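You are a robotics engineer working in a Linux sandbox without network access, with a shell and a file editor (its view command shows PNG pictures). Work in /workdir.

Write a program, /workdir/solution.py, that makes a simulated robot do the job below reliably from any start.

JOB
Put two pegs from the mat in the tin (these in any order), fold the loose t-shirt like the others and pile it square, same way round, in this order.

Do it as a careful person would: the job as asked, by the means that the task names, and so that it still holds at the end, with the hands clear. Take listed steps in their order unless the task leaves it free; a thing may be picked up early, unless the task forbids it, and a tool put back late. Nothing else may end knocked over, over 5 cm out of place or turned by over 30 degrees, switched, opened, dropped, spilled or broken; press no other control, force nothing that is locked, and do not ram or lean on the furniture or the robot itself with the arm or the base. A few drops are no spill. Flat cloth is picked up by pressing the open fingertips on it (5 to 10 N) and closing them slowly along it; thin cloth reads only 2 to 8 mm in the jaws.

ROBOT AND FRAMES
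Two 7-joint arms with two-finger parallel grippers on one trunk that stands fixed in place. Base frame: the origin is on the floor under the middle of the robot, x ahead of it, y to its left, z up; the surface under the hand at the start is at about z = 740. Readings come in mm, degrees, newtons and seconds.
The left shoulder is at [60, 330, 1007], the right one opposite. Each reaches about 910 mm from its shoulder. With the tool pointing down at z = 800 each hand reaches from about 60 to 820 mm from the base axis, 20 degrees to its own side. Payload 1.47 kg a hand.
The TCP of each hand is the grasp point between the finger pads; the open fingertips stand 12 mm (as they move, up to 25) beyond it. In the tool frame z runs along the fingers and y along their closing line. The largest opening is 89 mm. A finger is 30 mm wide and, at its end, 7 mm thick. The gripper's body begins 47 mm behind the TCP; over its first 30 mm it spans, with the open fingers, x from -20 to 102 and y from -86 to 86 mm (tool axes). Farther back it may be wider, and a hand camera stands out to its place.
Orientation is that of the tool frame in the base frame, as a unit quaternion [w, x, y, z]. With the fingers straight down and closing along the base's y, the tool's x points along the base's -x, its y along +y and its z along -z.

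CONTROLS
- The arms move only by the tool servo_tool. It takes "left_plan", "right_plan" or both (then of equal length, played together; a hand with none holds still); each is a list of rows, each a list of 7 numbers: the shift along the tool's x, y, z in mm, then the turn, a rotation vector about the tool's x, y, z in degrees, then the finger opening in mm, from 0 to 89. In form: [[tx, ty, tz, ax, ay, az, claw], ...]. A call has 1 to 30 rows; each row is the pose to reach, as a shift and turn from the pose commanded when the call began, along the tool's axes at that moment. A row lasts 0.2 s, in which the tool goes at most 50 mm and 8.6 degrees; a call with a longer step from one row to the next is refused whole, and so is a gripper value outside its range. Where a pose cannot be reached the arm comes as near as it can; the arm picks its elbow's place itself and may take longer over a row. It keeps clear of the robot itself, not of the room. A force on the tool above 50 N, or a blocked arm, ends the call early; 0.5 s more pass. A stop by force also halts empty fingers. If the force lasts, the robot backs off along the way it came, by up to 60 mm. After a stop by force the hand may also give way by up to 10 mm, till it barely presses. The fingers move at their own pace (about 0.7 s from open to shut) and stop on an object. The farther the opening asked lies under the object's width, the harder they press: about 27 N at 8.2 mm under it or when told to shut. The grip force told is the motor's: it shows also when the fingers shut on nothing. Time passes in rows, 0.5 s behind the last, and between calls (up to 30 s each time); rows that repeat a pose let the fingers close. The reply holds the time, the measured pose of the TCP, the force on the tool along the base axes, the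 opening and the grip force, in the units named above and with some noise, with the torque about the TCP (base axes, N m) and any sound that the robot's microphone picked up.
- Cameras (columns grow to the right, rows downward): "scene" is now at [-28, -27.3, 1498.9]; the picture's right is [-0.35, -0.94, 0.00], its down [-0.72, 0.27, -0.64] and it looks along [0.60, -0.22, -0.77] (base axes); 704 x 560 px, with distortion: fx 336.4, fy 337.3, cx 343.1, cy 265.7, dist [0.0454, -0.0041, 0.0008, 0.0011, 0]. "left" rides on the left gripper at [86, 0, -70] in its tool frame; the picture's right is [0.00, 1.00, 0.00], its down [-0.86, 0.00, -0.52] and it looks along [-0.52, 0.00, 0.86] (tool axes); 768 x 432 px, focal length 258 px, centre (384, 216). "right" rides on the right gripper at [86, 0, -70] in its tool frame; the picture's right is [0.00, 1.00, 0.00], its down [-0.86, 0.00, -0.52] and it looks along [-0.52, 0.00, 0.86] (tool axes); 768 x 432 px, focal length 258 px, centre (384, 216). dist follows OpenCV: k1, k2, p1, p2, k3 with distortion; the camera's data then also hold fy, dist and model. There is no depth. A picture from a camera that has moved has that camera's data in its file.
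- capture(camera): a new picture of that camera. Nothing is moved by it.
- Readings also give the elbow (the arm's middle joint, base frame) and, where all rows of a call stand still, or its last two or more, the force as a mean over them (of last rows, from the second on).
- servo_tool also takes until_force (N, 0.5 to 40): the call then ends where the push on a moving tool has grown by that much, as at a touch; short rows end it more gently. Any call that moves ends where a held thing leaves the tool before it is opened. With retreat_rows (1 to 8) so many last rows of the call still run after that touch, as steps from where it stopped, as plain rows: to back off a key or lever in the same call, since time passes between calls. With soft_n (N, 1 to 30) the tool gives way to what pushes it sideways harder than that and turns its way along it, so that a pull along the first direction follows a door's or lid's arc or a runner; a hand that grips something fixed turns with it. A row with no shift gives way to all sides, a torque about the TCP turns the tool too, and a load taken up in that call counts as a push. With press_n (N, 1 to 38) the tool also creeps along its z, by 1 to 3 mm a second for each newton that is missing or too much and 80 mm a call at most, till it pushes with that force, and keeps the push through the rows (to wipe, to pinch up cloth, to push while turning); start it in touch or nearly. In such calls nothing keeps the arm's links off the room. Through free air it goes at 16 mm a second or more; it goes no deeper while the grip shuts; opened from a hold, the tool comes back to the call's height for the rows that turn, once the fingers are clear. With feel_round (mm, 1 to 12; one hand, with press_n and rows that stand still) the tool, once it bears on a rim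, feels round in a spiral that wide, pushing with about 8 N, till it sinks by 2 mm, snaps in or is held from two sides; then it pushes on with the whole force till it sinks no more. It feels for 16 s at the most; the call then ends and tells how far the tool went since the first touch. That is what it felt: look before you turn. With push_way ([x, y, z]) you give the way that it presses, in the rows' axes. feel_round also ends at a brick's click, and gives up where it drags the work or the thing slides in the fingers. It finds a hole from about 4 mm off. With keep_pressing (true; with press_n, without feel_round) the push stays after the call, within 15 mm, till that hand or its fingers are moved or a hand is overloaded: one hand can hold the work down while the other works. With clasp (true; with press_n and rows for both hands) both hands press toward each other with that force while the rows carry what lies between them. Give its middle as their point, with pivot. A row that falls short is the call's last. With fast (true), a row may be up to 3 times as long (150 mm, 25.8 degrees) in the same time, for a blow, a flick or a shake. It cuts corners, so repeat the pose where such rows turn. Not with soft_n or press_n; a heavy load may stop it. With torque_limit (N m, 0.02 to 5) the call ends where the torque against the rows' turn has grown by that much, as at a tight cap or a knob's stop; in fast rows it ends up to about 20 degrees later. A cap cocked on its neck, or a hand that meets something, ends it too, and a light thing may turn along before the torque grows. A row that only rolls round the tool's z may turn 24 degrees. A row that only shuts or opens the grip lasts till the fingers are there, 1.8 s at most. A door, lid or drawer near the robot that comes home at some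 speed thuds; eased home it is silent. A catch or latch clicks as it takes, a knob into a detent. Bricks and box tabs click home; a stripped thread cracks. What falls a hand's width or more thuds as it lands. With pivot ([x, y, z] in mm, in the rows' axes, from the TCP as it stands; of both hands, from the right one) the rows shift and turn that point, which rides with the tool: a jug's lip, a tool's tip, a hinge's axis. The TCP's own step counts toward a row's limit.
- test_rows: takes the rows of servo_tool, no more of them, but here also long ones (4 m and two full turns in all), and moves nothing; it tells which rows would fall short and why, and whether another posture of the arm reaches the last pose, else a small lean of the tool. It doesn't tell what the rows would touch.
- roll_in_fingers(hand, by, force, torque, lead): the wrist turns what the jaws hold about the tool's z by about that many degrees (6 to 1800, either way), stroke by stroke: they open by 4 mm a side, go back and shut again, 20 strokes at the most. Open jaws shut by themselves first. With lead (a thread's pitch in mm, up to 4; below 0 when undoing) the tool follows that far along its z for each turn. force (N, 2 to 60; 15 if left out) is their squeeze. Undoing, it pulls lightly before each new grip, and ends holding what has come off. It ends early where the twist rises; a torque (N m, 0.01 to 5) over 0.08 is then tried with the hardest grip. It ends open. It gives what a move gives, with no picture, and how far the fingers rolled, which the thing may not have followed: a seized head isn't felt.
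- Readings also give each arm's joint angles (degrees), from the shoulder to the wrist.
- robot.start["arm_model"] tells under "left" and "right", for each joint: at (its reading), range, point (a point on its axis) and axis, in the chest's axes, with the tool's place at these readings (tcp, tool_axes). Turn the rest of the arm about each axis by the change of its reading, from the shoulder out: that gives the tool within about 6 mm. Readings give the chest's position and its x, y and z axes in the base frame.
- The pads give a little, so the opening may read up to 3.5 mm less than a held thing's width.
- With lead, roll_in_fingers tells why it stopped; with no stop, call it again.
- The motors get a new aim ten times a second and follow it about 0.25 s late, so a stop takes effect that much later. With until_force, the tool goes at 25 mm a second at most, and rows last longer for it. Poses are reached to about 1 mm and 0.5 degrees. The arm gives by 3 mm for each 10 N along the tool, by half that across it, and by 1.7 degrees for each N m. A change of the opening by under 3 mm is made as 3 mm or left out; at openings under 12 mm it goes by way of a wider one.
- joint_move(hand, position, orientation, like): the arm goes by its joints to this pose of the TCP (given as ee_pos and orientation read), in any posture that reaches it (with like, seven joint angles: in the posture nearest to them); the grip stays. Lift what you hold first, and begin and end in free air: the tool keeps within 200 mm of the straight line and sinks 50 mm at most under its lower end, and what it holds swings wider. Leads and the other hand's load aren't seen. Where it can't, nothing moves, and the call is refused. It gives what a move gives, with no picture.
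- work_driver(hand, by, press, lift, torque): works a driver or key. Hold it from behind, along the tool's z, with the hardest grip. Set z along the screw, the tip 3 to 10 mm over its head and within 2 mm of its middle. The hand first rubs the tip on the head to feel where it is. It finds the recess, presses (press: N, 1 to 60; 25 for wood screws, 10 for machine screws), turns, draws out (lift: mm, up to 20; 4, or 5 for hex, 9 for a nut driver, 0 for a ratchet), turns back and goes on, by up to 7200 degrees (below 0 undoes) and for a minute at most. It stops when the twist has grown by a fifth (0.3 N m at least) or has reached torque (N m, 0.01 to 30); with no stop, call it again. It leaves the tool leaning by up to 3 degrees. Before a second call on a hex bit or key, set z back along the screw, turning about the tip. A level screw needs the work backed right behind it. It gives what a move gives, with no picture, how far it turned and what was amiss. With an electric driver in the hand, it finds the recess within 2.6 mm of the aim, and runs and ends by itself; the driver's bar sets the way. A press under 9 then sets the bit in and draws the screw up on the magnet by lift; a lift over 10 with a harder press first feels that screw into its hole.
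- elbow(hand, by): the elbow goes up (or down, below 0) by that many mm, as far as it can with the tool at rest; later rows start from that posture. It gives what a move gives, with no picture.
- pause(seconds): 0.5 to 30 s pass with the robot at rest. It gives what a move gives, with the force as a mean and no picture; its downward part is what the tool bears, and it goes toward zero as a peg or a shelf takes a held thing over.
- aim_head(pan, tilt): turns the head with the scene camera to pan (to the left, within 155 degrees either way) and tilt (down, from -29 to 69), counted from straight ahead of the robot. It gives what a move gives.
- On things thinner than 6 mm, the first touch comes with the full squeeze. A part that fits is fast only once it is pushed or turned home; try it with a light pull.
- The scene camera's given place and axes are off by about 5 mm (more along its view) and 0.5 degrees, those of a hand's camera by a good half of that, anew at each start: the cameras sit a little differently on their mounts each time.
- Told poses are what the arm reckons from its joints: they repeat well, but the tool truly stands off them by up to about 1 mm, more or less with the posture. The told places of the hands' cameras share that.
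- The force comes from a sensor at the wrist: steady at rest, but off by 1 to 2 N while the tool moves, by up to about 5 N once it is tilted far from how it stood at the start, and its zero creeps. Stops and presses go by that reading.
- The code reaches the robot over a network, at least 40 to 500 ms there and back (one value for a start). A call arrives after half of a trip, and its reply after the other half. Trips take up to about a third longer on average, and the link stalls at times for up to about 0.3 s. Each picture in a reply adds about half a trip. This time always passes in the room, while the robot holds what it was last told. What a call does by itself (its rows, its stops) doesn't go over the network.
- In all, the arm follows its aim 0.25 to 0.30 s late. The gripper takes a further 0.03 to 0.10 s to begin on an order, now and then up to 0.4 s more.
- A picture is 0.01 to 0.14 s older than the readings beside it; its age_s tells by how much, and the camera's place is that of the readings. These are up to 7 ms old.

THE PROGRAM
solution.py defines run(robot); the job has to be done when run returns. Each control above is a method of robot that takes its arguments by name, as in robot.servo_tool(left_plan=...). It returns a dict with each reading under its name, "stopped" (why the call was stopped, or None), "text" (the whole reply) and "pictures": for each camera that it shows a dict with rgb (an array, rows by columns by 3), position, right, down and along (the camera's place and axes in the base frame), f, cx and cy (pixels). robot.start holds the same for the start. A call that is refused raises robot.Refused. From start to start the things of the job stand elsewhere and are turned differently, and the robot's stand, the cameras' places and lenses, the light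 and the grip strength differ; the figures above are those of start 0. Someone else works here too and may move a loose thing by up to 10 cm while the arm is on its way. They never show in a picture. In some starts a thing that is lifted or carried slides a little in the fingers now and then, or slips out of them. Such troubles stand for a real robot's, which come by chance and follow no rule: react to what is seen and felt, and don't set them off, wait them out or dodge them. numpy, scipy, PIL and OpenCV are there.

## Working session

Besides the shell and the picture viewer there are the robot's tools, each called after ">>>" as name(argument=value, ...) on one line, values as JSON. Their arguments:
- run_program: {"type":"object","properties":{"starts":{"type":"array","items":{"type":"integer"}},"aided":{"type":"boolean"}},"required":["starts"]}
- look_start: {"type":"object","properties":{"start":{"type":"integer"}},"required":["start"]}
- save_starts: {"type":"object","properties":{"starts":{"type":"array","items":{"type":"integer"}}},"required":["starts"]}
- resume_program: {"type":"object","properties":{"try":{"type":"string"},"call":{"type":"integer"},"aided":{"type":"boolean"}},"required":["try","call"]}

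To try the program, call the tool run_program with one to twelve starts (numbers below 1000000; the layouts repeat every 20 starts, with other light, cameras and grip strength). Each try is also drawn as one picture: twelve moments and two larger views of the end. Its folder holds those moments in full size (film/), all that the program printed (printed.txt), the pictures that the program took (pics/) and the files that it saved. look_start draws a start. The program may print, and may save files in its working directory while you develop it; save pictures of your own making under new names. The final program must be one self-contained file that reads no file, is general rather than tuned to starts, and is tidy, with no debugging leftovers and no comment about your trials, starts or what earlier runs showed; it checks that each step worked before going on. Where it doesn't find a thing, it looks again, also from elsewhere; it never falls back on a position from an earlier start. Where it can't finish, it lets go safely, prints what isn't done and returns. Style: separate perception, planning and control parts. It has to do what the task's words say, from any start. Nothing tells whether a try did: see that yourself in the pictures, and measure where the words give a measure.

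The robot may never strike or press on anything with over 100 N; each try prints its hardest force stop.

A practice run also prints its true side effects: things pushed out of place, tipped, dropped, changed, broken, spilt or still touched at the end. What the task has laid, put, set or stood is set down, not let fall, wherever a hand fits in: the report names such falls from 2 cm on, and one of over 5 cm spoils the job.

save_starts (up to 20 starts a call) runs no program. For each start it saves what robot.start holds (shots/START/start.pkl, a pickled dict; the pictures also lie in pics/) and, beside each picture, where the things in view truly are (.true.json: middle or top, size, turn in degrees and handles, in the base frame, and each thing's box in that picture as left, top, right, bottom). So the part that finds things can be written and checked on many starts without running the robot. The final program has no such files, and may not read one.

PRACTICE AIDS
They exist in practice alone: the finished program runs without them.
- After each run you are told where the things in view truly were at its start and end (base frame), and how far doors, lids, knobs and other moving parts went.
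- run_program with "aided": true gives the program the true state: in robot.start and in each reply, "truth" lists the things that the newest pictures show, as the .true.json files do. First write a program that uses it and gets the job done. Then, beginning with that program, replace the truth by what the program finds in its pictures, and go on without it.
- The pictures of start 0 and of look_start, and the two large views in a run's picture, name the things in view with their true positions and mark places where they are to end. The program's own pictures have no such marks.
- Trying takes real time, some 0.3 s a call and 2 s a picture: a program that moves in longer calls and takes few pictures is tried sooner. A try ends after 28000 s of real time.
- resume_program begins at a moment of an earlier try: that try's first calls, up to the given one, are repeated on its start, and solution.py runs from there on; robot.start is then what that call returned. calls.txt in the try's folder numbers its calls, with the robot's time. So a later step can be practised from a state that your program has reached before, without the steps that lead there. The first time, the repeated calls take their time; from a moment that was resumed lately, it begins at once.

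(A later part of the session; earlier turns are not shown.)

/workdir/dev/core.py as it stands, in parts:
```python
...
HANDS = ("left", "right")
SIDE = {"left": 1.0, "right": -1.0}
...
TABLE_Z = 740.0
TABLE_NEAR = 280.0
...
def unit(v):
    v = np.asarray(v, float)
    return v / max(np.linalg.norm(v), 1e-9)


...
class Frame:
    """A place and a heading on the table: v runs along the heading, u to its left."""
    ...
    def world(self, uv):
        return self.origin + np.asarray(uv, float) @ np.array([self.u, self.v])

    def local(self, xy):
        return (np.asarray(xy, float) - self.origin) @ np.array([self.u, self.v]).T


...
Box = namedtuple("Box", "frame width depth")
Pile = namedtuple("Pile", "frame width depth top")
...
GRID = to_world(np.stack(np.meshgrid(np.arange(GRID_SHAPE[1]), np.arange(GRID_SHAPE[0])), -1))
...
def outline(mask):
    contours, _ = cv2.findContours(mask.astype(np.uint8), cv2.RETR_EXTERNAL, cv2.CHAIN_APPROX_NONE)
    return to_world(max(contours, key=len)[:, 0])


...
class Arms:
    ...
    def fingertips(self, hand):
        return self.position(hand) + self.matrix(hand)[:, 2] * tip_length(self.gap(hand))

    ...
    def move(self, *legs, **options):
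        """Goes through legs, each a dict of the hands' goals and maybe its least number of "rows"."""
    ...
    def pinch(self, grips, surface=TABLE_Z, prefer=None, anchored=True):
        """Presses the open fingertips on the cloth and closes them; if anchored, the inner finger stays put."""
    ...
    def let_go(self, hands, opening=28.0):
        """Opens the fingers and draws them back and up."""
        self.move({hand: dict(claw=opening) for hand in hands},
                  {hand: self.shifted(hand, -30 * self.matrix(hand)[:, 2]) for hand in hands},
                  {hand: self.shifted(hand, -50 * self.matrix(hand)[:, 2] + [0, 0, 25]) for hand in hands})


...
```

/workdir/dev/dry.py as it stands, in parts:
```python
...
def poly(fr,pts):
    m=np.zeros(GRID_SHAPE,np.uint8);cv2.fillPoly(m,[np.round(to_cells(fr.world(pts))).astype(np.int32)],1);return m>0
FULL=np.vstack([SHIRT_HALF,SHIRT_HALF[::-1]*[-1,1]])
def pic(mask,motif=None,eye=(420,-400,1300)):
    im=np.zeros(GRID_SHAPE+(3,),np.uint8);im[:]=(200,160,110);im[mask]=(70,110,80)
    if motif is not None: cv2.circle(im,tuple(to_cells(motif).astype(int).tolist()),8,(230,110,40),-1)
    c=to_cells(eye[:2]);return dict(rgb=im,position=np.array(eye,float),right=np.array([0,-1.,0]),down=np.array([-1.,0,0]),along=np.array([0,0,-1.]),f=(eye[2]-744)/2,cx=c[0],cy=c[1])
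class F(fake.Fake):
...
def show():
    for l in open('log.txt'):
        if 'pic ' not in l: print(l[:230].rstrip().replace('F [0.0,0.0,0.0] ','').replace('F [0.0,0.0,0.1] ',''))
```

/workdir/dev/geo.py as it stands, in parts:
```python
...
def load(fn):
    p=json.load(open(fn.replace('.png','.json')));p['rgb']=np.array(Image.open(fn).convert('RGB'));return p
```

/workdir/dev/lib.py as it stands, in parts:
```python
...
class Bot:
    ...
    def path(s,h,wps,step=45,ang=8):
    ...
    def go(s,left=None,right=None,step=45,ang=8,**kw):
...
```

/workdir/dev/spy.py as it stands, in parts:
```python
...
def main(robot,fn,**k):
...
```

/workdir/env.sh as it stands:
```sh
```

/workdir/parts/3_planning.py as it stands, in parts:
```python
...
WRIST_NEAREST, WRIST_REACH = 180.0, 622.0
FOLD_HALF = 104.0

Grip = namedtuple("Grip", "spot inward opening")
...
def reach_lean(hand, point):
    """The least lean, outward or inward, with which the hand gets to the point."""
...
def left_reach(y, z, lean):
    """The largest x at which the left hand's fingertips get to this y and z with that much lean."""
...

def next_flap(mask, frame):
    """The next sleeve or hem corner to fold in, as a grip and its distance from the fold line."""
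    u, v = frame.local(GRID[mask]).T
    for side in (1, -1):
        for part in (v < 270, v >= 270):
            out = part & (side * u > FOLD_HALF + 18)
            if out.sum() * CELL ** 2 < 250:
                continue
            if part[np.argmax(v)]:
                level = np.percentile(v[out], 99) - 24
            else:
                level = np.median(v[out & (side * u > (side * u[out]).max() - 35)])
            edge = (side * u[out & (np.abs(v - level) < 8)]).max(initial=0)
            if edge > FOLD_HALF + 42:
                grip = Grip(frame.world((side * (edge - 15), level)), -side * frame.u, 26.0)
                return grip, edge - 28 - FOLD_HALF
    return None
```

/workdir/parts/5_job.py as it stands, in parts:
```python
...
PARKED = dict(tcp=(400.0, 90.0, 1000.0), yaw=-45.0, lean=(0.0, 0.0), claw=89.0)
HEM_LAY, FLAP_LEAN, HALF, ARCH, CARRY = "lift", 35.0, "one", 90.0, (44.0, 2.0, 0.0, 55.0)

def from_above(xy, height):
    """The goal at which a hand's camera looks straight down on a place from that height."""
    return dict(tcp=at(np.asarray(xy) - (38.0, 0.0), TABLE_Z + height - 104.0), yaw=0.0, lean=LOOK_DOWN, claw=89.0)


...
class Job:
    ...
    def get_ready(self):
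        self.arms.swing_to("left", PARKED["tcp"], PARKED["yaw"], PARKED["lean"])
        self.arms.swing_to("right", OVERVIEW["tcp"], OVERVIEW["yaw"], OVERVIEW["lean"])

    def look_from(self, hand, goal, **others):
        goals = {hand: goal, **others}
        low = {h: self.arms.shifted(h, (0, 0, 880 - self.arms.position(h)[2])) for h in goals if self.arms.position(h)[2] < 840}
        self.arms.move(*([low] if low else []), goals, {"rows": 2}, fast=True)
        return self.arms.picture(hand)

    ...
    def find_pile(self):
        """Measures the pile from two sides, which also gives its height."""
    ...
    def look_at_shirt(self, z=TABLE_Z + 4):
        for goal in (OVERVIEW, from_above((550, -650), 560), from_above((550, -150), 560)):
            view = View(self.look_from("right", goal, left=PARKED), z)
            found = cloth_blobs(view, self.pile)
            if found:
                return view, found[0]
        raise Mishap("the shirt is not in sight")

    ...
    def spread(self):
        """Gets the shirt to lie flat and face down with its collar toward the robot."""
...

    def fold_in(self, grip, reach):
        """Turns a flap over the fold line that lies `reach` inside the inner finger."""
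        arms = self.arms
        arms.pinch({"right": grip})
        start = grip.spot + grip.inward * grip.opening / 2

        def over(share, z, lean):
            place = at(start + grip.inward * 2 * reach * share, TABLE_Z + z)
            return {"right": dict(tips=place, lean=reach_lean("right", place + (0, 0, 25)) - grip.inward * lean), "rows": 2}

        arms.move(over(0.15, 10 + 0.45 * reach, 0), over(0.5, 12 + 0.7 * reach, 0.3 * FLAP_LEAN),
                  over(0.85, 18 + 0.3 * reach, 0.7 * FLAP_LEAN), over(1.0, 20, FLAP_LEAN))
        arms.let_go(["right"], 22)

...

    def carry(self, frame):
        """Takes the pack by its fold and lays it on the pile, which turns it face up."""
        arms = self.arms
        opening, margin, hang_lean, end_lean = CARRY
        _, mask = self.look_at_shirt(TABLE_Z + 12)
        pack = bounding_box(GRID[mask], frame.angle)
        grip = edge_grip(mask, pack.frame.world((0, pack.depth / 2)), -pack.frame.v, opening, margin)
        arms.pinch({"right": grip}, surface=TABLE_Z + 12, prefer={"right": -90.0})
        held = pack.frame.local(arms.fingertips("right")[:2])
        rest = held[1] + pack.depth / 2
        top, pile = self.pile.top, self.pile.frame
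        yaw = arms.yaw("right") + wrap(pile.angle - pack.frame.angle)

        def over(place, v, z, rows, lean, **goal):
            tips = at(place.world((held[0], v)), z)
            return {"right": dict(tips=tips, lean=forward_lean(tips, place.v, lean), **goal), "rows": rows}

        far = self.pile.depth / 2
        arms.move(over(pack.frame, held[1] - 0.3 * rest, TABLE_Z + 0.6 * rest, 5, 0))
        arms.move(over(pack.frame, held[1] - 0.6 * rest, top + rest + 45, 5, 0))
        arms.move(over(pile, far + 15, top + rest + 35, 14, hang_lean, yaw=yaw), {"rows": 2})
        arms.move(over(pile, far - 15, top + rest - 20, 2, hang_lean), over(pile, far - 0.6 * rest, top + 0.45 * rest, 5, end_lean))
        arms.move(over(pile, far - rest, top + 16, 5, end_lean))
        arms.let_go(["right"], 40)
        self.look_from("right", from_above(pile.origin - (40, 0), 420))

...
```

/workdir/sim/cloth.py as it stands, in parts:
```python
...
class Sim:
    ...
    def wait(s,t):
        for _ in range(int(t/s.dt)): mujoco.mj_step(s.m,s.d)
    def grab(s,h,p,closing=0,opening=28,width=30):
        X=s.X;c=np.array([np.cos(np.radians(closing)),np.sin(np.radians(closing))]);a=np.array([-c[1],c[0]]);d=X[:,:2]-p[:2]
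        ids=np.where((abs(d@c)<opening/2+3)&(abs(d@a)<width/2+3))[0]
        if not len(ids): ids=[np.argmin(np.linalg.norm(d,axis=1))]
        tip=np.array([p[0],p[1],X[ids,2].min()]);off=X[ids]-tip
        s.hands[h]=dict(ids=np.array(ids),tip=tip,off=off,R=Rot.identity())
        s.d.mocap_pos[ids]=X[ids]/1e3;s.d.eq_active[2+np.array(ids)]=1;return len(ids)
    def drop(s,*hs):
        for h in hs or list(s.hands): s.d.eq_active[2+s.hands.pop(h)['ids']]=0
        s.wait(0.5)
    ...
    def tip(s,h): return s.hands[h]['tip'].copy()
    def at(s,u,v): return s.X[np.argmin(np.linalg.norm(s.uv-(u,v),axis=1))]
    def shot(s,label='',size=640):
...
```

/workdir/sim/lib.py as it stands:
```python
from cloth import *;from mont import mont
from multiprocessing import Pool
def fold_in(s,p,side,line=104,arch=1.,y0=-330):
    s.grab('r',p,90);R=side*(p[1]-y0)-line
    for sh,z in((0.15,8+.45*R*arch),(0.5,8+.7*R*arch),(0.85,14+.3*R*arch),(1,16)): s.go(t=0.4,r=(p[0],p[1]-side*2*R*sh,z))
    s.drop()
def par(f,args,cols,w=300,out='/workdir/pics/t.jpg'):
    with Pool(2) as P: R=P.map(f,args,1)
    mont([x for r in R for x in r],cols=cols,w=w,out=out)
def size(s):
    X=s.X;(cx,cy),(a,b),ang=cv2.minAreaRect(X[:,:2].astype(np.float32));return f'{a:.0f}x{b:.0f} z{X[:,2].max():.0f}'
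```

View /workdir/pics/t.jpg

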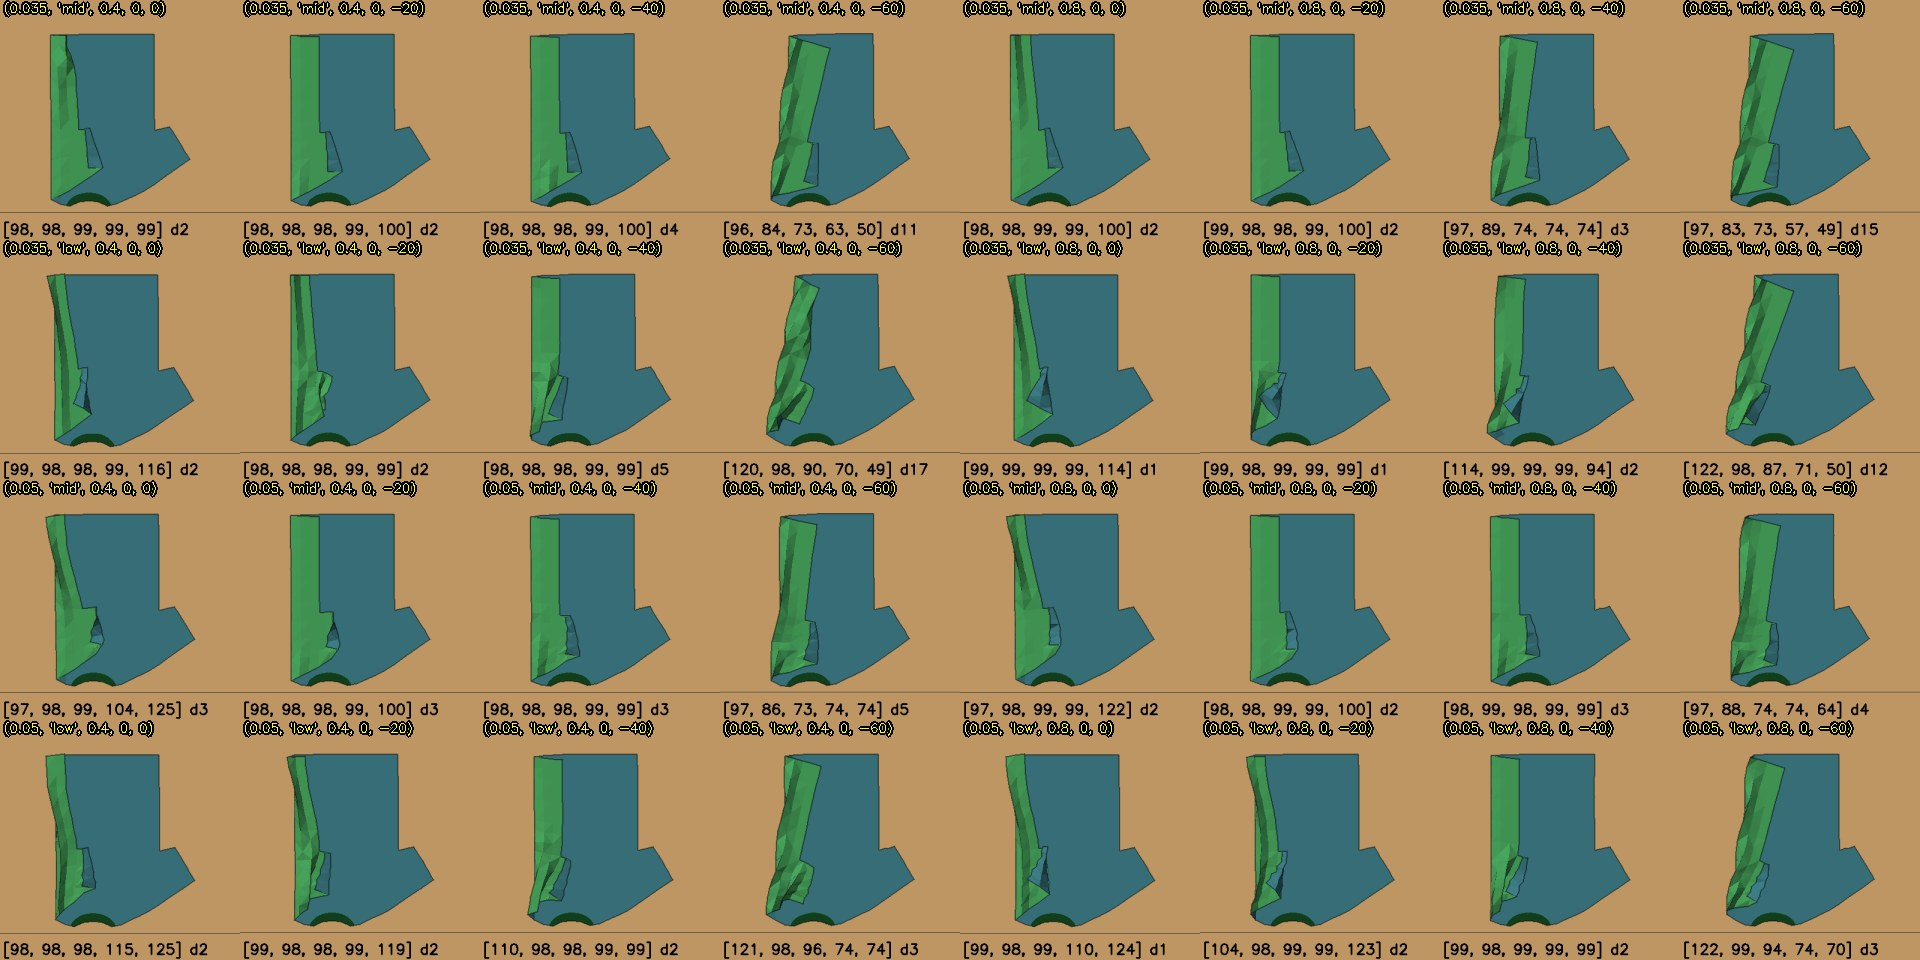

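```bash
cd /workdir; . ./env.sh; cat >> sim/lib.py <<'E'
PAR={'a':dict(young=2e4,shear=.035,mu=.8),'b':dict(young=6e4,shear=.05,mu=.8),'c':dict(young=5e3,shear=.03,mu=.6)}
def sides(s,line=113,dv=-30):
    for side in(1,-1):
        p=np.array([295+165,side*235-330,2]);s.grab('r',p,90);R=235-line
        to=lambda u,z,d=0:(p[0]+d,side*u-330,z)
        for q in(to(235-.35*R,.36*R),to(line,.6*R,.6*dv),to(line-.7*R,.33*R+8,dv),to(line-R,20,dv)): s.go(t=.4,r=q)
        s.drop()
def half(s,v0=50,u0=88,H=110,end=None,rot=0,zend=25):
    s.grab('l',np.array([295+v0,-330+u0]),45);s.grab('r',np.array([295+v0,-330-u0]),-45)
    end=end or 470-v0-8
    for k,(v,z) in enumerate(((v0+.5*H,.8*H),((v0+end)/2,H),(end-.6*H,.75*H),(end,zend))):
        s.go(t=.7,l=(295+v,-330+u0,z),r=(295+v,-330-u0,z),rot=(0,-rot/4,0))
    s.shot('held');s.drop()
E
cat > sim/e4.py <<'E'
from lib import *
def g(m):
    s=Sim(**PAR[m]);s.wait(.1);sides(s);np.save(f'strip_{m}.npy',s.X);s.shot(m+size(s));return s.shots
par(g,'abc',3)
def f(a):
    m,v0,H,rot=a;s=Sim(np.load(f'strip_{m}.npy'),**PAR[m]);s.shot();half(s,v0,H=H,rot=rot);s.shot(f'{a} '+size(s),480);np.save(f'pack_{m}{v0}_{H}_{rot}.npy',s.X);return s.shots[::2] if a[1:]==(45,60,0) else s.shots[2:]
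par(f,[(m,v0,H,r) for m in'abc' for v0,H,r in((45,60,0),(45,120,0),(45,170,0),(45,120,60),(45,120,120),(70,120,0),(70,120,90))],8,240)
E
cd sim; time python3 e4.py 2>&1 | tail -5
```

```text
real	2m7.506s
user	3m49.288s
sys	0m0.418s
```

View /workdir/pics/t.jpg

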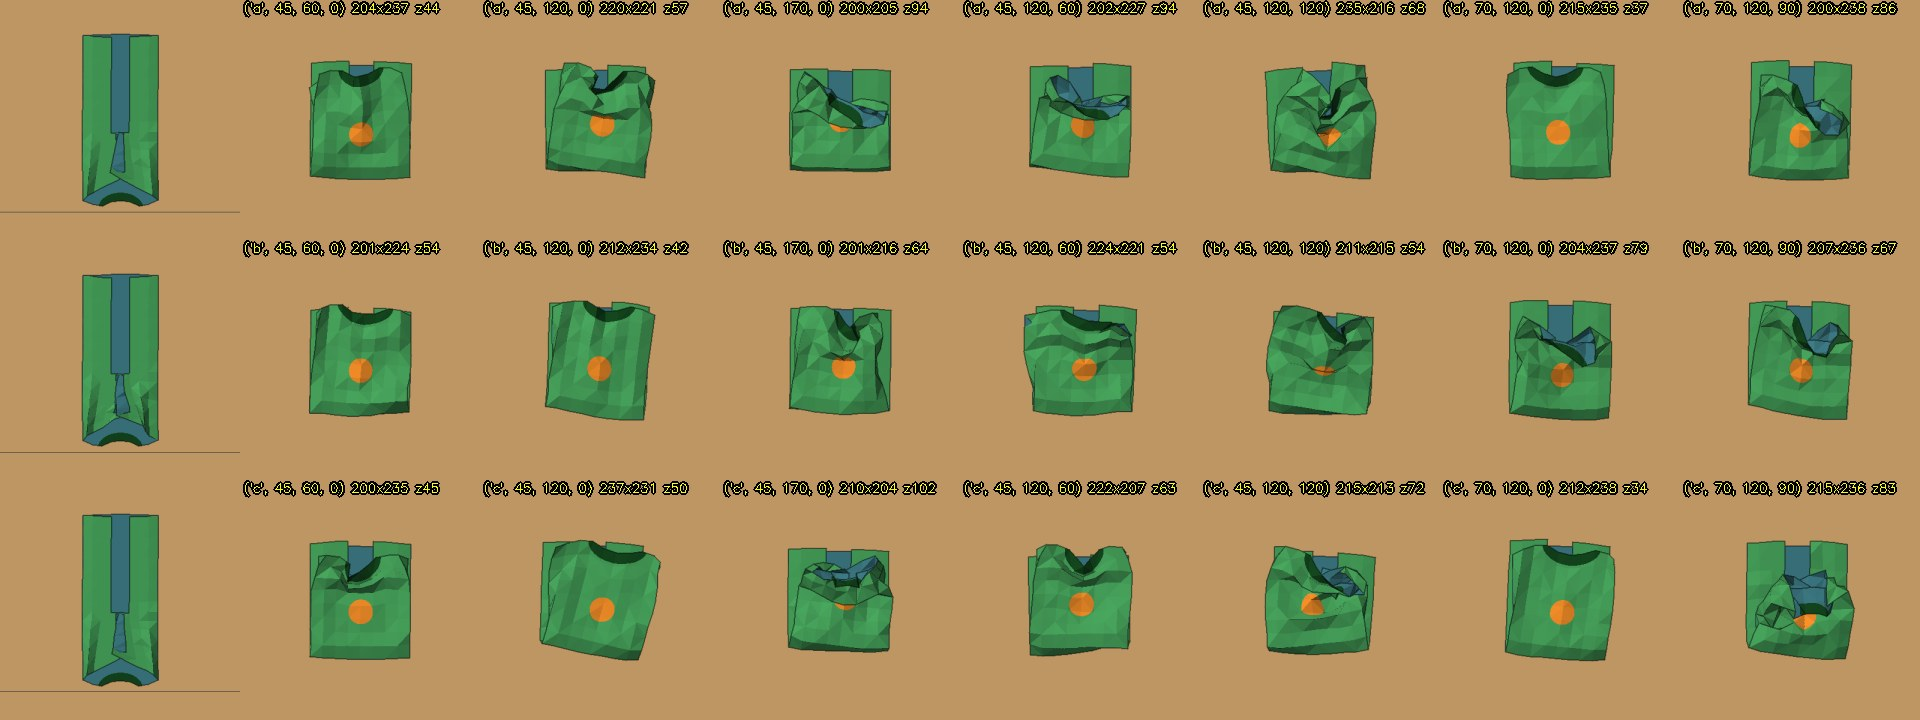

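```bash
cd /workdir; . ./env.sh; cat >> sim/lib.py <<'E'
def corner(s,d,inset=10):
    d=np.array(d,float);d/=np.linalg.norm(d);X=s.X;return X[np.argmax(X[:,:2]@d),:2]-d*inset
def half2(s,H=110,end=445,u=100,T=.7):
    a,b=s.at(100,22),s.at(-100,22);s.grab('l',a,0,16,16);s.grab('r',b,0,16,16);v0=22
    for v,z in ((v0+.5*H,.8*H),((v0+end)/2,H),(end-.6*H,.75*H),(end,25)): s.go(t=T,l=(295+v,-330+u,z),r=(295+v,-330-u,z))
    s.drop()
def place(X,c,ang):
    X=X.copy();m=(X[:,:2].max(0)+X[:,:2].min(0))/2;R=Rot.from_euler('z',ang,degrees=True).as_matrix()[:2,:2];X[:,:2]=(X[:,:2]-m)@R.T+c;return X
E
cat > sim/e5.py <<'E'
from lib import *
def f(a):
    m,H=a;s=Sim(np.load(f'strip_{m}.npy'),**PAR[m]);half2(s,H);s.shot(f'{a} '+size(s),480);np.save(f'pack_{m}{H}.npy',s.X);return s.shots
par(f,[(m,H) for m in'abc' for H in(50,90,130,170)],6,300)
E
cd sim; time python3 e5.py 2>&1 | tail -5
```

```text
real	0m49.246s
user	1m37.129s
sys	0m0.149s
```

View /workdir/pics/t.jpg

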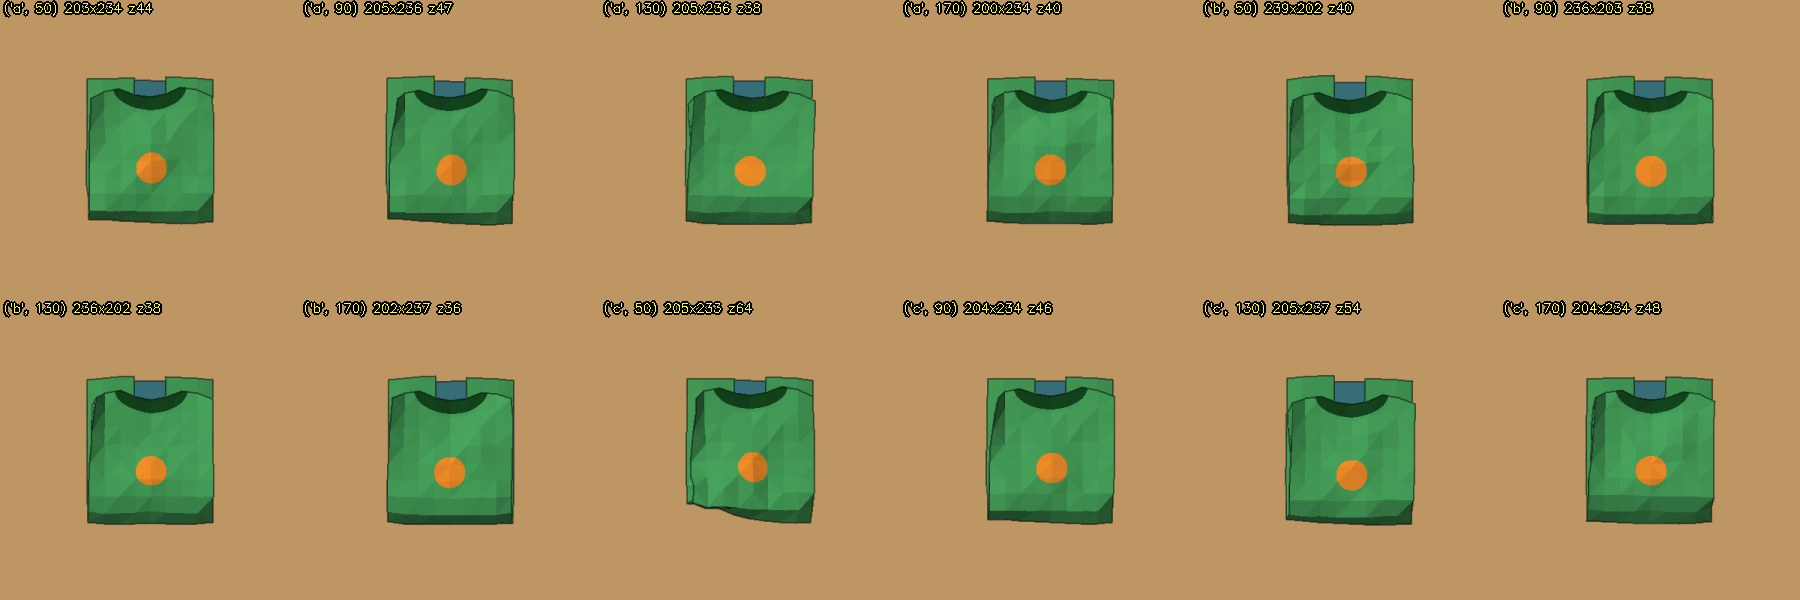

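```bash
cd /workdir; . ./env.sh; cat > sim/e6.py <<'E'
from lib import *
PILE=(500,-800,0)
def f(a):
    m,kind,h=a;X=np.load(f'pack_{m}130.npy');c=np.array(PILE[:2],float)
    g={'fr':(-108,-92),'mr':(0,-92),'mf':(-108,0),'cr':(100,-92),'qr':(-55,-92)}[kind];g=np.array(g,float);d=g/np.linalg.norm(g)
    st=c-d*{'fr':370,'mr':260,'mf':300,'cr':370,'qr':320}[kind]
    if kind=='cr': PILE2=(700,-800,0);st+=(200,0);c+=(200,0)
    s=Sim(place(X,st,0),pile=(*c,0),**PAR[m]);s.wait(.2)
    s.grab('r',st+g,np.degrees(np.arctan2(d[1],d[0])),28,28);p=s.tip('r')
    s.go(t=.6,r=(*(p[:2]+d*25),49+h));e=c+g
    s.go(r=(*(e*.55+.45*p[:2]),49+h),speed=120);s.shot(f'{a}',560)
    s.go(r=(*e,49+min(h,20)),speed=120);s.go(t=.3,r=(*e,54));s.drop();s.shot(size(s),420);return s.shots
par(f,[(m,k,h) for k in('fr','qr','mr','mf','cr') for m,h in(('a',15),('a',50),('b',15),('c',25))],8,240)
E
cd sim; time python3 e6.py 2>&1 | tail -5
```

```text
real	1m31.984s
user	3m1.431s
sys	0m0.245s
```

View /workdir/pics/t.jpg

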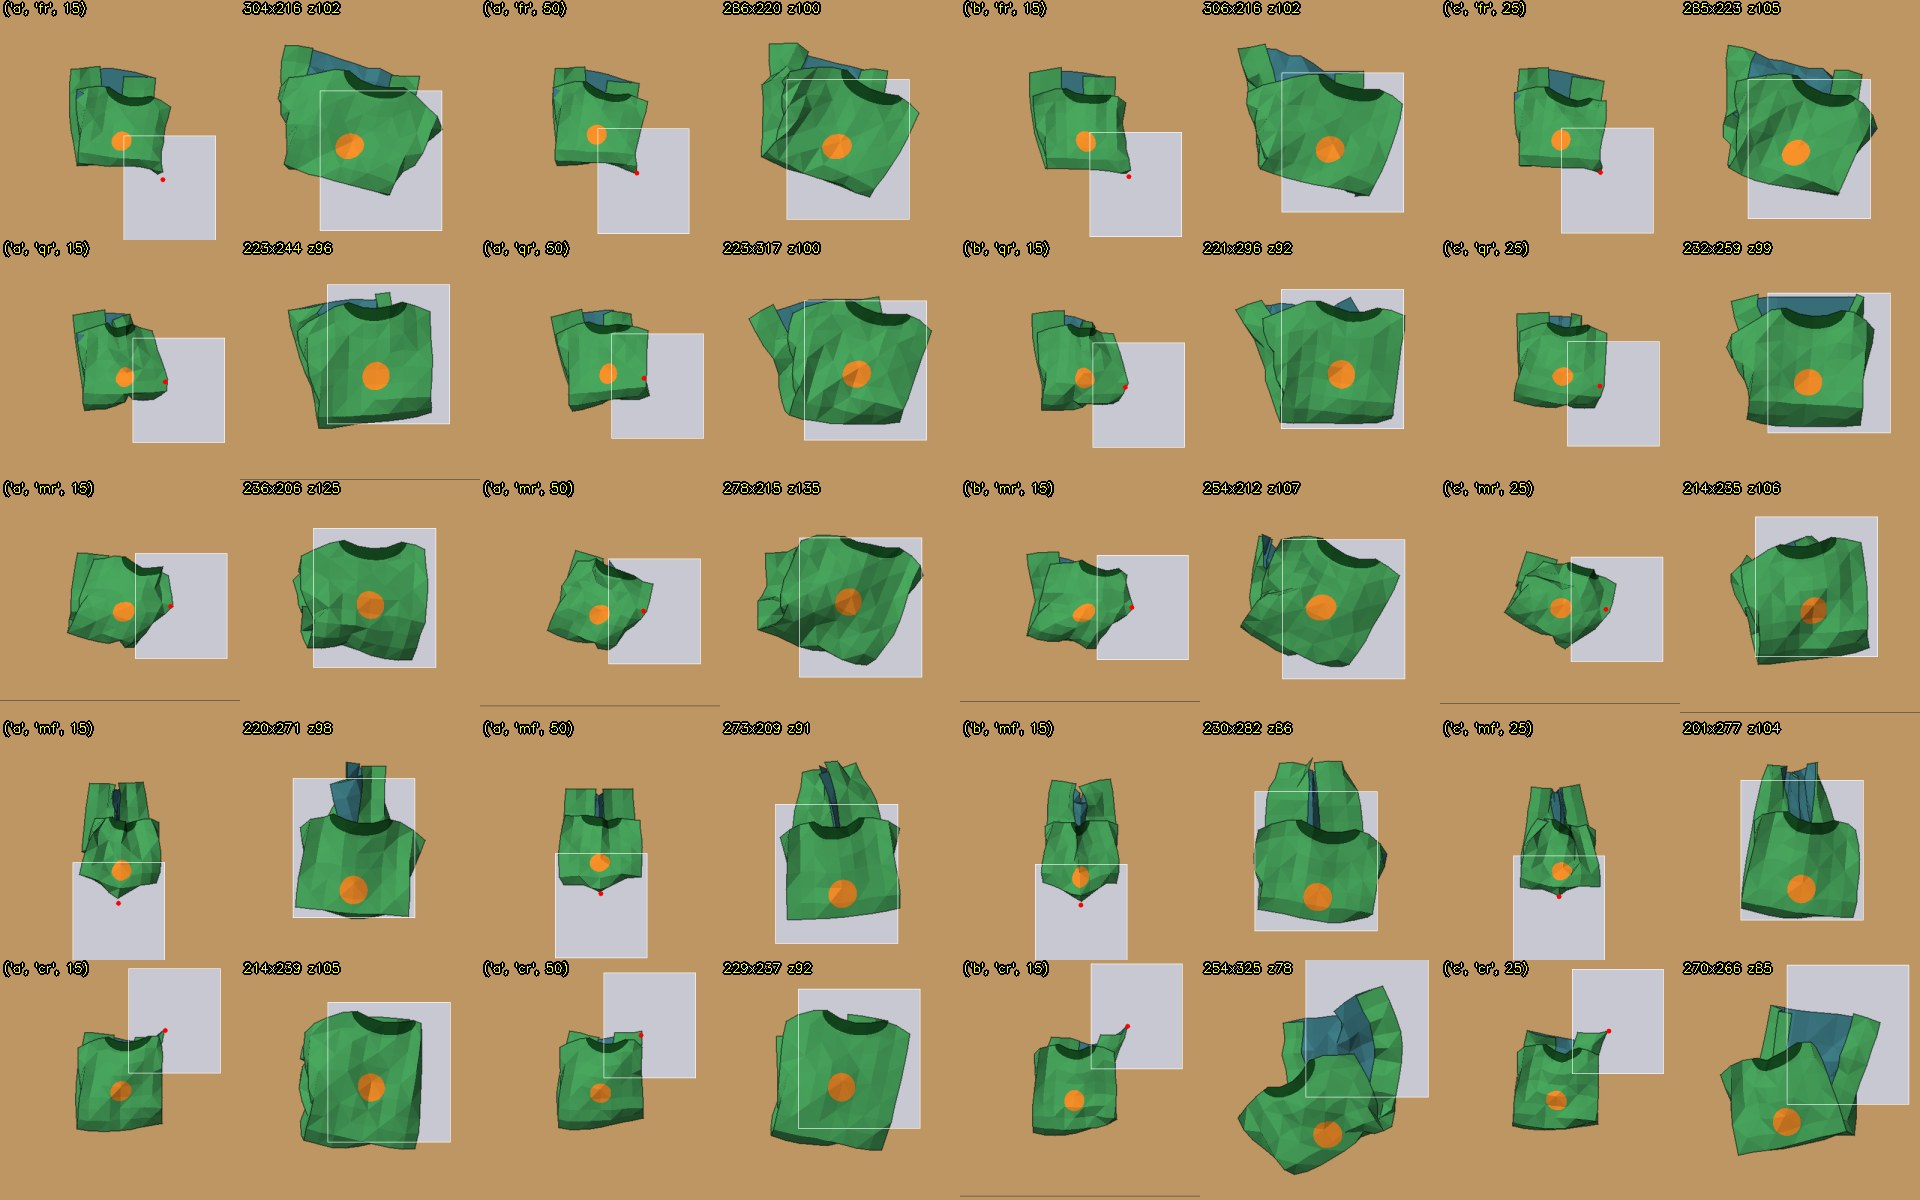

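```bash
cd /workdir; . ./env.sh; cat dev/ed.py
python3 - <<'E'
from ed import sub, between
import re
p='parts/3_planning.py';t=open(p).read()
t=t[:t.index('def next_flap')]+'''def flap_grip(mask, frame, side):
    """A grip on the middle of a sleeve's end."""
    u, v = frame.local(GRID[mask]).T
    edge = (side * u[np.abs(v - SLEEVE_V) < 8]).max(initial=0)
    return Grip(frame.world((side * (edge - 16), SLEEVE_V)), -side * frame.u, 26.0)


def corner_grip(mask, outward, inset, opening):
    """A grip that closes along the diagonal of the cloth's outermost corner in that direction."""
    edge = outline(mask)
    reach = edge @ unit(outward)
    return Grip(edge[reach > reach.max() - 3].mean(0) - inset * unit(outward), -unit(outward), opening)


'''
t=t.replace('FOLD_HALF = 104.0','FOLD_HALF = 109.0\nSLEEVE_V = 160.0')
open(p,'w').write(t)
p='parts/5_job.py';t=open(p).read()
a=t.index('    def fold_in(self');b=t.index('    def carry(self')
t=t[:a]+'''    def fold_side(self, frame, mask, side):
        """Turns a side in by its sleeve; drawing the sleeve a little toward the collar brings the hem along."""
        arms = self.arms
        arms.pinch({"right": flap_grip(mask, frame, side)})
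        u, v = frame.local(arms.fingertips("right")[:2])
        reach = side * u - FOLD_HALF

        def over(share, z, lean):
            place = at(frame.world((u - side * 2 * reach * share, v - DRIFT * min(1.2 * share, 1))), TABLE_Z + z)
            return {"right": dict(tips=place, lean=reach_lean("right", place + (0, 0, 25)) + side * frame.u * lean), "rows": 2}

        arms.move(over(0.17, 10 + 0.35 * reach, 0), over(0.5, 12 + 0.55 * reach, 10),
                  over(0.85, 18 + 0.3 * reach, 25), over(1.0, 20, 35))
        arms.let_go(["right"], 22)

    def fold_sides(self, frame, mask):
        for side in (1, -1):
            self.fold_side(frame, mask, side)
            _, mask = self.look_at_shirt(TABLE_Z + 8)
        return frame, mask

    def fold_in_half(self, frame, mask):
        """Takes both shoulders, tows the hem into the left hand's reach and lays the collar over onto it."""
        arms = self.arms
        u, v = frame.local(GRID[mask]).T
        hem = np.percentile(v[np.abs(u) < 80], 99.7)
        grips = {hand: corner_grip(mask & (GRID[..., 0] > TABLE_NEAR), SIDE[hand] * frame.u - frame.v, 15, 26.0) for hand in HANDS}
        arms.pinch(grips, prefer={hand: SIDE[hand] * 45 for hand in HANDS})
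        held = {hand: frame.local(arms.fingertips(hand)[:2]) for hand in HANDS}
        travel = hem + 12 - 2 * np.mean([place[1] for place in held.values()])
        end = frame.world(held["left"] + (0, travel))
        tow = max(end[0] - left_reach(end[1], TABLE_Z + 30, 40), 0.0)

        def to(shift, z, rows):
            return {**{hand: dict(tips=at(frame.world(held[hand] + (SIDE[hand] * 4, shift - tow)), TABLE_Z + z)) for hand in HANDS}, "rows": rows}

        arms.move(to(tow * 0.8, 20, 1), to(0, 22, 3))
        arms.move(to(55, 90, 3), to(travel / 2, 115, 4), to(travel - 70, 85, 4), to(travel, 28, 4))
        arms.let_go(HANDS, 22)
        _, mask = self.look_at_shirt(TABLE_Z + 15)
        return frame, mask

'''+t[b:]
t=t.replace('HEM_LAY, FLAP_LEAN, HALF, ARCH, CARRY = "lift", 35.0, "one", 90.0, (44.0, 2.0, 0.0, 55.0)','HEM_LAY, DRIFT = "edge", 28.0')
open(p,'w').write(t)
E
sh dev/build.sh
cat > solution.py <<'E'
import sys
def exp(spy,core):
    import numpy as np
    core.DRIFT={8:30,11:20,14:40}.get(spy.id,28)
    job=core.Job(spy)
    job.find_pile()
    flat=job.spread()
    frame,mask=job.fold_in_half(*job.fold_sides(*flat))
    job.look_from("right",core.from_above(core.GRID[mask].mean(0),330))
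def run(robot):
    sys.path.insert(0,'/workdir/dev')
    import spy
    spy.main(robot,exp,limit=3200)
E
cat tmp/d1.py; sed -n 1,60p dev/fake.py; grep -n "" runs/008_start8/calls.txt | sed -n 62,68p | cut -c1-150
```

```text
import glob
def sub(a,b):
    hits=[f for f in glob.glob('/workdir/parts/*.py') if a in open(f).read()]
    assert len(hits)==1 and open(hits[0]).read().count(a)==1,(hits,a)
    s=open(hits[0]).read();open(hits[0],'w').write(s.replace(a,b))
def between(a,b,new):
    hits=[f for f in glob.glob('/workdir/parts/*.py') if a in open(f).read()]
    assert len(hits)==1 and open(hits[0]).read().count(a)==1,(hits,a)
    s=open(hits[0]).read();i=s.index(a);j=s.index(b,i+len(a)) if b else len(s);open(hits[0],'w').write(s[:i]+new+s[j:])
from dry import *
import sys
def exp(sp,core):
    r=sp.r;job=core.Job(sp);job.get_ready();job.pile=Pile(Frame((561,-826),PA),210,234,785);job.tin=Box(Frame((570,TY),0),122,122)
    core.HEM_LAY,core.HALF,core.CARRY=V
    fl=Frame((275,-335),1)
    a=FULL.copy();a[:,0]=np.minimum(a[:,0],104);b=a.copy();b[:,0]=np.maximum(b[:,0],-104);c=b.copy();c[:,1]=np.minimum(c[:,1],240)
    s1=FULL.copy();s1[(s1[:,1]<250)&(s1[:,0]>104),0]=104;s3=a.copy();s3[(s3[:,1]<250)&(s3[:,0]<-104),0]=-104
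    R='/workdir/runs/007_start'
    r.q=[load(R+'3/r019_spread.png'),load(R+'7/r018_spread.png'),pic(poly(fl,FULL)),pic(poly(fl,s1)),pic(poly(fl,a)),pic(poly(fl,s3)),pic(poly(fl,b)),pic(poly(fl,c))]
    flat=job.spread();job.carry(job.fold_in_half(*job.fold_sides(*flat)))
PA,TY,V=[(20,-30,('peel','two',(44,2,60,65))),(-20,-110,('edge','one',(44,2,0,55)))][int(sys.argv[1])]
spy.main(F(1),exp,scene=False);show()
import pickle,numpy as np,json,os,sys
from scipy.spatial.transform import Rotation as Rot
from lib import Arm
class Fake:
    """kinematic stand-in that only checks the rows"""
    class Refused(Exception): pass
    def __init__(s,n=0):
        s.start=pickle.load(open(f'/workdir/shots/{n}/start.pkl','rb'));s.start['truth']=json.load(open(f'/workdir/shots/{n}/pics/000_right.true.json'))['things']
        s.d=dict(s.start);s.A={h:Arm(s.start['arm_model'][h]) for h in('left','right')}
    def setp(s,h,p,R,q0=None):
        q,e=s.A[h].ik(p,R,np.array(s.d[h+'_joint angles'])*[1,1,.7,1,1,1,1] if q0 is None else q0,60)
        if e>3: s.d['text']+=f'\n{h} out of reach {e:.0f} at {p.round()}'
        x,y,z,w=Rot.from_matrix(R).as_quat();s.d[h+'_ee_pos']=list(p);s.d[h+'_orientation']=[w,x,y,z];s.d[h+'_joint angles']=list(q)
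    def servo_tool(s,left_plan=None,right_plan=None,**k):
        s.d=dict(s.d);s.d['text']='';sc=3 if k.get('fast') else 1
        for h,pl in(('left',left_plan),('right',right_plan)):
            if pl is None: continue
            assert 1<=len(pl)<=30
            w,x,y,z=s.d[h+'_orientation'];R=Rot.from_quat([x,y,z,w]).as_matrix();p=np.array(s.d[h+'_ee_pos']);pr=np.zeros(7)
            for r in np.array(pl):
                assert np.linalg.norm(r[:3]-pr[:3])<=50*sc,(r,pr)
                assert np.degrees((Rot.from_rotvec(r[3:6],degrees=True)*Rot.from_rotvec(pr[3:6],degrees=True).inv()).magnitude())<=8.6*sc,(r,pr)
                s.setp(h,p+R@r[:3],R@Rot.from_rotvec(r[3:6],degrees=True).as_matrix());pr=r
            s.d[h+'_finger_gap']=max(3,r[6])
        s.d['time']=round(s.d['time']+0.7+0.2*len(left_plan or right_plan),1);return s.d
    def joint_move(s,hand,position,orientation,like=None):
        s.d=dict(s.d);w,x,y,z=orientation;s.setp(hand,np.array(position),Rot.from_quat([x,y,z,w]).as_matrix(),like);return s.d
    def capture(s,camera): return s.start
62:62 108.2 s capture
63:63 110.9 s servo_tool
64:64 113.0 s servo_tool
65:65 113.2 s capture
66:66 115.3 s servo_tool
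67:67 116.6 s servo_tool
68:68 118.8 s servo_tool
```

```bash
cd /workdir; . ./env.sh; cat dev/dry.py; cat > tmp/d2.py <<'E'
from dry import *
import sys
def exp(sp,core):
    r=sp.r;job=core.Job(sp);job.get_ready();job.pile=Pile(Frame((561,-826),0),210,234,785);job.tin=Box(Frame((570,-30),0),122,122)
    fl=Frame((X,Y),1)
    a=FULL.copy();a[:,0]=np.minimum(a[:,0],107);b=a.copy();b[:,0]=np.maximum(b[:,0],-107);c=b.copy();c[:,1]=np.minimum(c[:,1],240)
    r.q=[pic(poly(fl,FULL)),pic(poly(fl,a)),pic(poly(fl,b)),pic(poly(fl,c))]
    flat=job.spread();job.fold_in_half(*job.fold_sides(*flat))
X,Y=map(float,sys.argv[1:3])
spy.main(F(1),exp,scene=False);show()
E
cd tmp; python3 d2.py 285 -322 | cut -c1-260|tail -22;python3 d2.py 268 -371 | cut -c1-260|tail -9
```

```text
"""kinematic dry run with drawn shirts"""
import os,sys,numpy as np,cv2
os.makedirs('/workdir/tmp/start1',exist_ok=True);os.chdir('/workdir/tmp/start1');open('log.txt','w')
import fake,spy,core
from core import *
from geo import load
def poly(fr,pts):
    m=np.zeros(GRID_SHAPE,np.uint8);cv2.fillPoly(m,[np.round(to_cells(fr.world(pts))).astype(np.int32)],1);return m>0
FULL=np.vstack([SHIRT_HALF,SHIRT_HALF[::-1]*[-1,1]])
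def pic(mask,motif=None,eye=(420,-400,1300)):
    im=np.zeros(GRID_SHAPE+(3,),np.uint8);im[:]=(200,160,110);im[mask]=(70,110,80)
    if motif is not None: cv2.circle(im,tuple(to_cells(motif).astype(int).tolist()),8,(230,110,40),-1)
    c=to_cells(eye[:2]);return dict(rgb=im,position=np.array(eye,float),right=np.array([0,-1.,0]),down=np.array([-1.,0,0]),along=np.array([0,0,-1.]),f=(eye[2]-744)/2,cx=c[0],cy=c[1])
class F(fake.Fake):
    q=[]
    def capture(s,camera): return {'pictures':{camera:s.q.pop(0) if len(s.q)>1 else s.q[0]}}
def show():
    for l in open('log.txt'):
        if 'pic ' not in l: print(l[:230].rstrip().replace('F [0.0,0.0,0.0] ','').replace('F [0.0,0.0,0.1] ',''))
[0|3.0|c5] fold_side.pinch 5 fast r [439,-80,841] gap 26.0 q [0,9,33,130,-7,42,38];
[0|4.3|c6] fold_side.pinch 3 r [439,-80,771] gap 26.0 q [13,18,19,132,-11,32,40];
[0|6.4|c7] fold_side.pinch 7 press_n r [440,-93,771] gap 3 q [24,16,8,133,-4,31,34];
[0|8.7|c8] fold_sides.fold_side 8 r [417,-344,780] gap 3 q [-4,11,-15,141,47,52,-57];
[0|10.0|c9] fold_side.let_go 3 r [418,-373,846] gap 22.0 q [-12,2,-12,139,37,62,-50];
[0|11.7|c10] fold_sides.look_at_shirt 5 fast l [400,90,1000] gap 89.0 q [35,-11,0,124,0,68,-10]; r [380,-400,1200] gap 89.0 q [-20,-49,1,129,11,71,-21];
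[0|13.2|c12] fold_side.pinch 4 fast r [450,-554,841] gap 26.0 q [-26,7,-4,131,1,42,-32];
[0|14.5|c13] fold_side.pinch 3 r [450,-554,771] gap 26.0 q [-28,16,-2,133,1,31,-32];
[0|16.6|c14] fold_side.pinch 7 press_n r [450,-541,771] gap 3 q [-28,15,-1,135,0,30,-30];
[0|18.9|c15] fold_sides.fold_side 8 r [416,-303,780] gap 3 q [4,11,17,142,-48,52,57];
[0|20.2|c16] fold_side.let_go 3 r [416,-274,846] gap 22.0 q [13,2,14,139,-37,61,49];
[0|21.9|c17] fold_sides.look_at_shirt 5 fast l [400,90,1000] gap 89.0 q [35,-11,0,124,0,68,-10]; r [380,-400,1200] gap 89.0 q [13,-52,-15,129,-13,71,1];
[0|23.6|c19] fold_in_half.pinch 5 fast l [328,-238,841] gap 26.0 q [62,38,4,85,-3,58,113]; r [333,-408,841] gap 26.0 q [-7,-25,-10,164,-6,41,32];
[0|24.9|c20] fold_in_half.pinch 3 l [328,-238,771] gap 26.0 q [63,44,2,87,-2,50,112]; r [333,-408,771] gap 26.0 q [-9,-9,-7,167,-3,23,30];
[0|27.0|c21] fold_in_half.pinch 7 press_n l [337,-246,771] gap 3 q [64,46,1,82,-1,51,111];
[0|29.1|c22] fold_in_half.pinch 7 press_n r [341,-398,771] gap 3 q [-12,-8,-1,166,-1,23,30];
[0|29.1|c22]   = left_reach 690.0
[0|30.6|c23] fold_in_half 4 l [330,-243,787] gap 3 q [64,43,1,85,-1,52,111]; r [334,-402,787] gap 3 q [-14,-13,-1,166,-1,27,29];
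[0|34.3|c24] fold_in_half 15 l [678,-224,787] gap 3 q [42,68,0,57,0,16,88]; r [694,-395,793] gap 3 q [-6,44,1,83,-1,53,38];
[0|35.6|c25] fold_in_half.let_go 3 l [655,-203,851] gap 22.0 q [42,53,0,75,0,14,88]; r [694,-395,868] gap 22.0 q [-6,38,1,80,0,62,38];
[0|37.9|c26] fold_in_half.look_at_shirt 8 fast l [400,90,1000] gap 89.0 q [28,-11,7,124,1,68,-11]; r [380,-400,1200] gap 89.0 q [-9,-49,-5,129,3,70,-13];
[0|37.9|c27] END
[0|24.9|c20] fold_in_half.pinch 3 l [310,-290,771] gap 26.0 q [67,52,2,71,-2,56,115]; r [314,-456,771] gap 26.0 q [-18,-9,-10,167,-4,23,21];
[0|27.0|c21] fold_in_half.pinch 7 press_n l [319,-299,771] gap 3 q [67,55,1,66,-1,59,114];
[0|29.1|c22] fold_in_half.pinch 7 press_n r [324,-447,771] gap 3 q [-22,-8,-2,166,-1,23,21];
[0|29.1|c22]   = left_reach 635.0
[0|30.6|c23] fold_in_half 4 l [272,-296,787] gap 3 q [71,49,1,74,-1,57,117]; r [278,-452,787] gap 3 q [-26,-19,-3,170,-2,32,16];
[0|34.3|c24] fold_in_half 15 l [624,-279,787] gap 3 q [47,68,0,57,0,16,93]; r [639,-446,793] gap 3 q [-13,35,2,98,-1,47,34];
[0|35.6|c25] fold_in_half.let_go 3 l [603,-255,851] gap 22.0 q [47,53,0,75,0,14,93]; r [639,-446,868] gap 22.0 q [-12,29,1,95,-1,57,33];
[0|37.9|c26] fold_in_half.look_at_shirt 8 fast l [400,90,1000] gap 89.0 q [29,-11,6,124,1,68,-11]; r [380,-400,1200] gap 89.0 q [-12,-49,-4,129,5,70,-15];
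[0|37.9|c27] END
```

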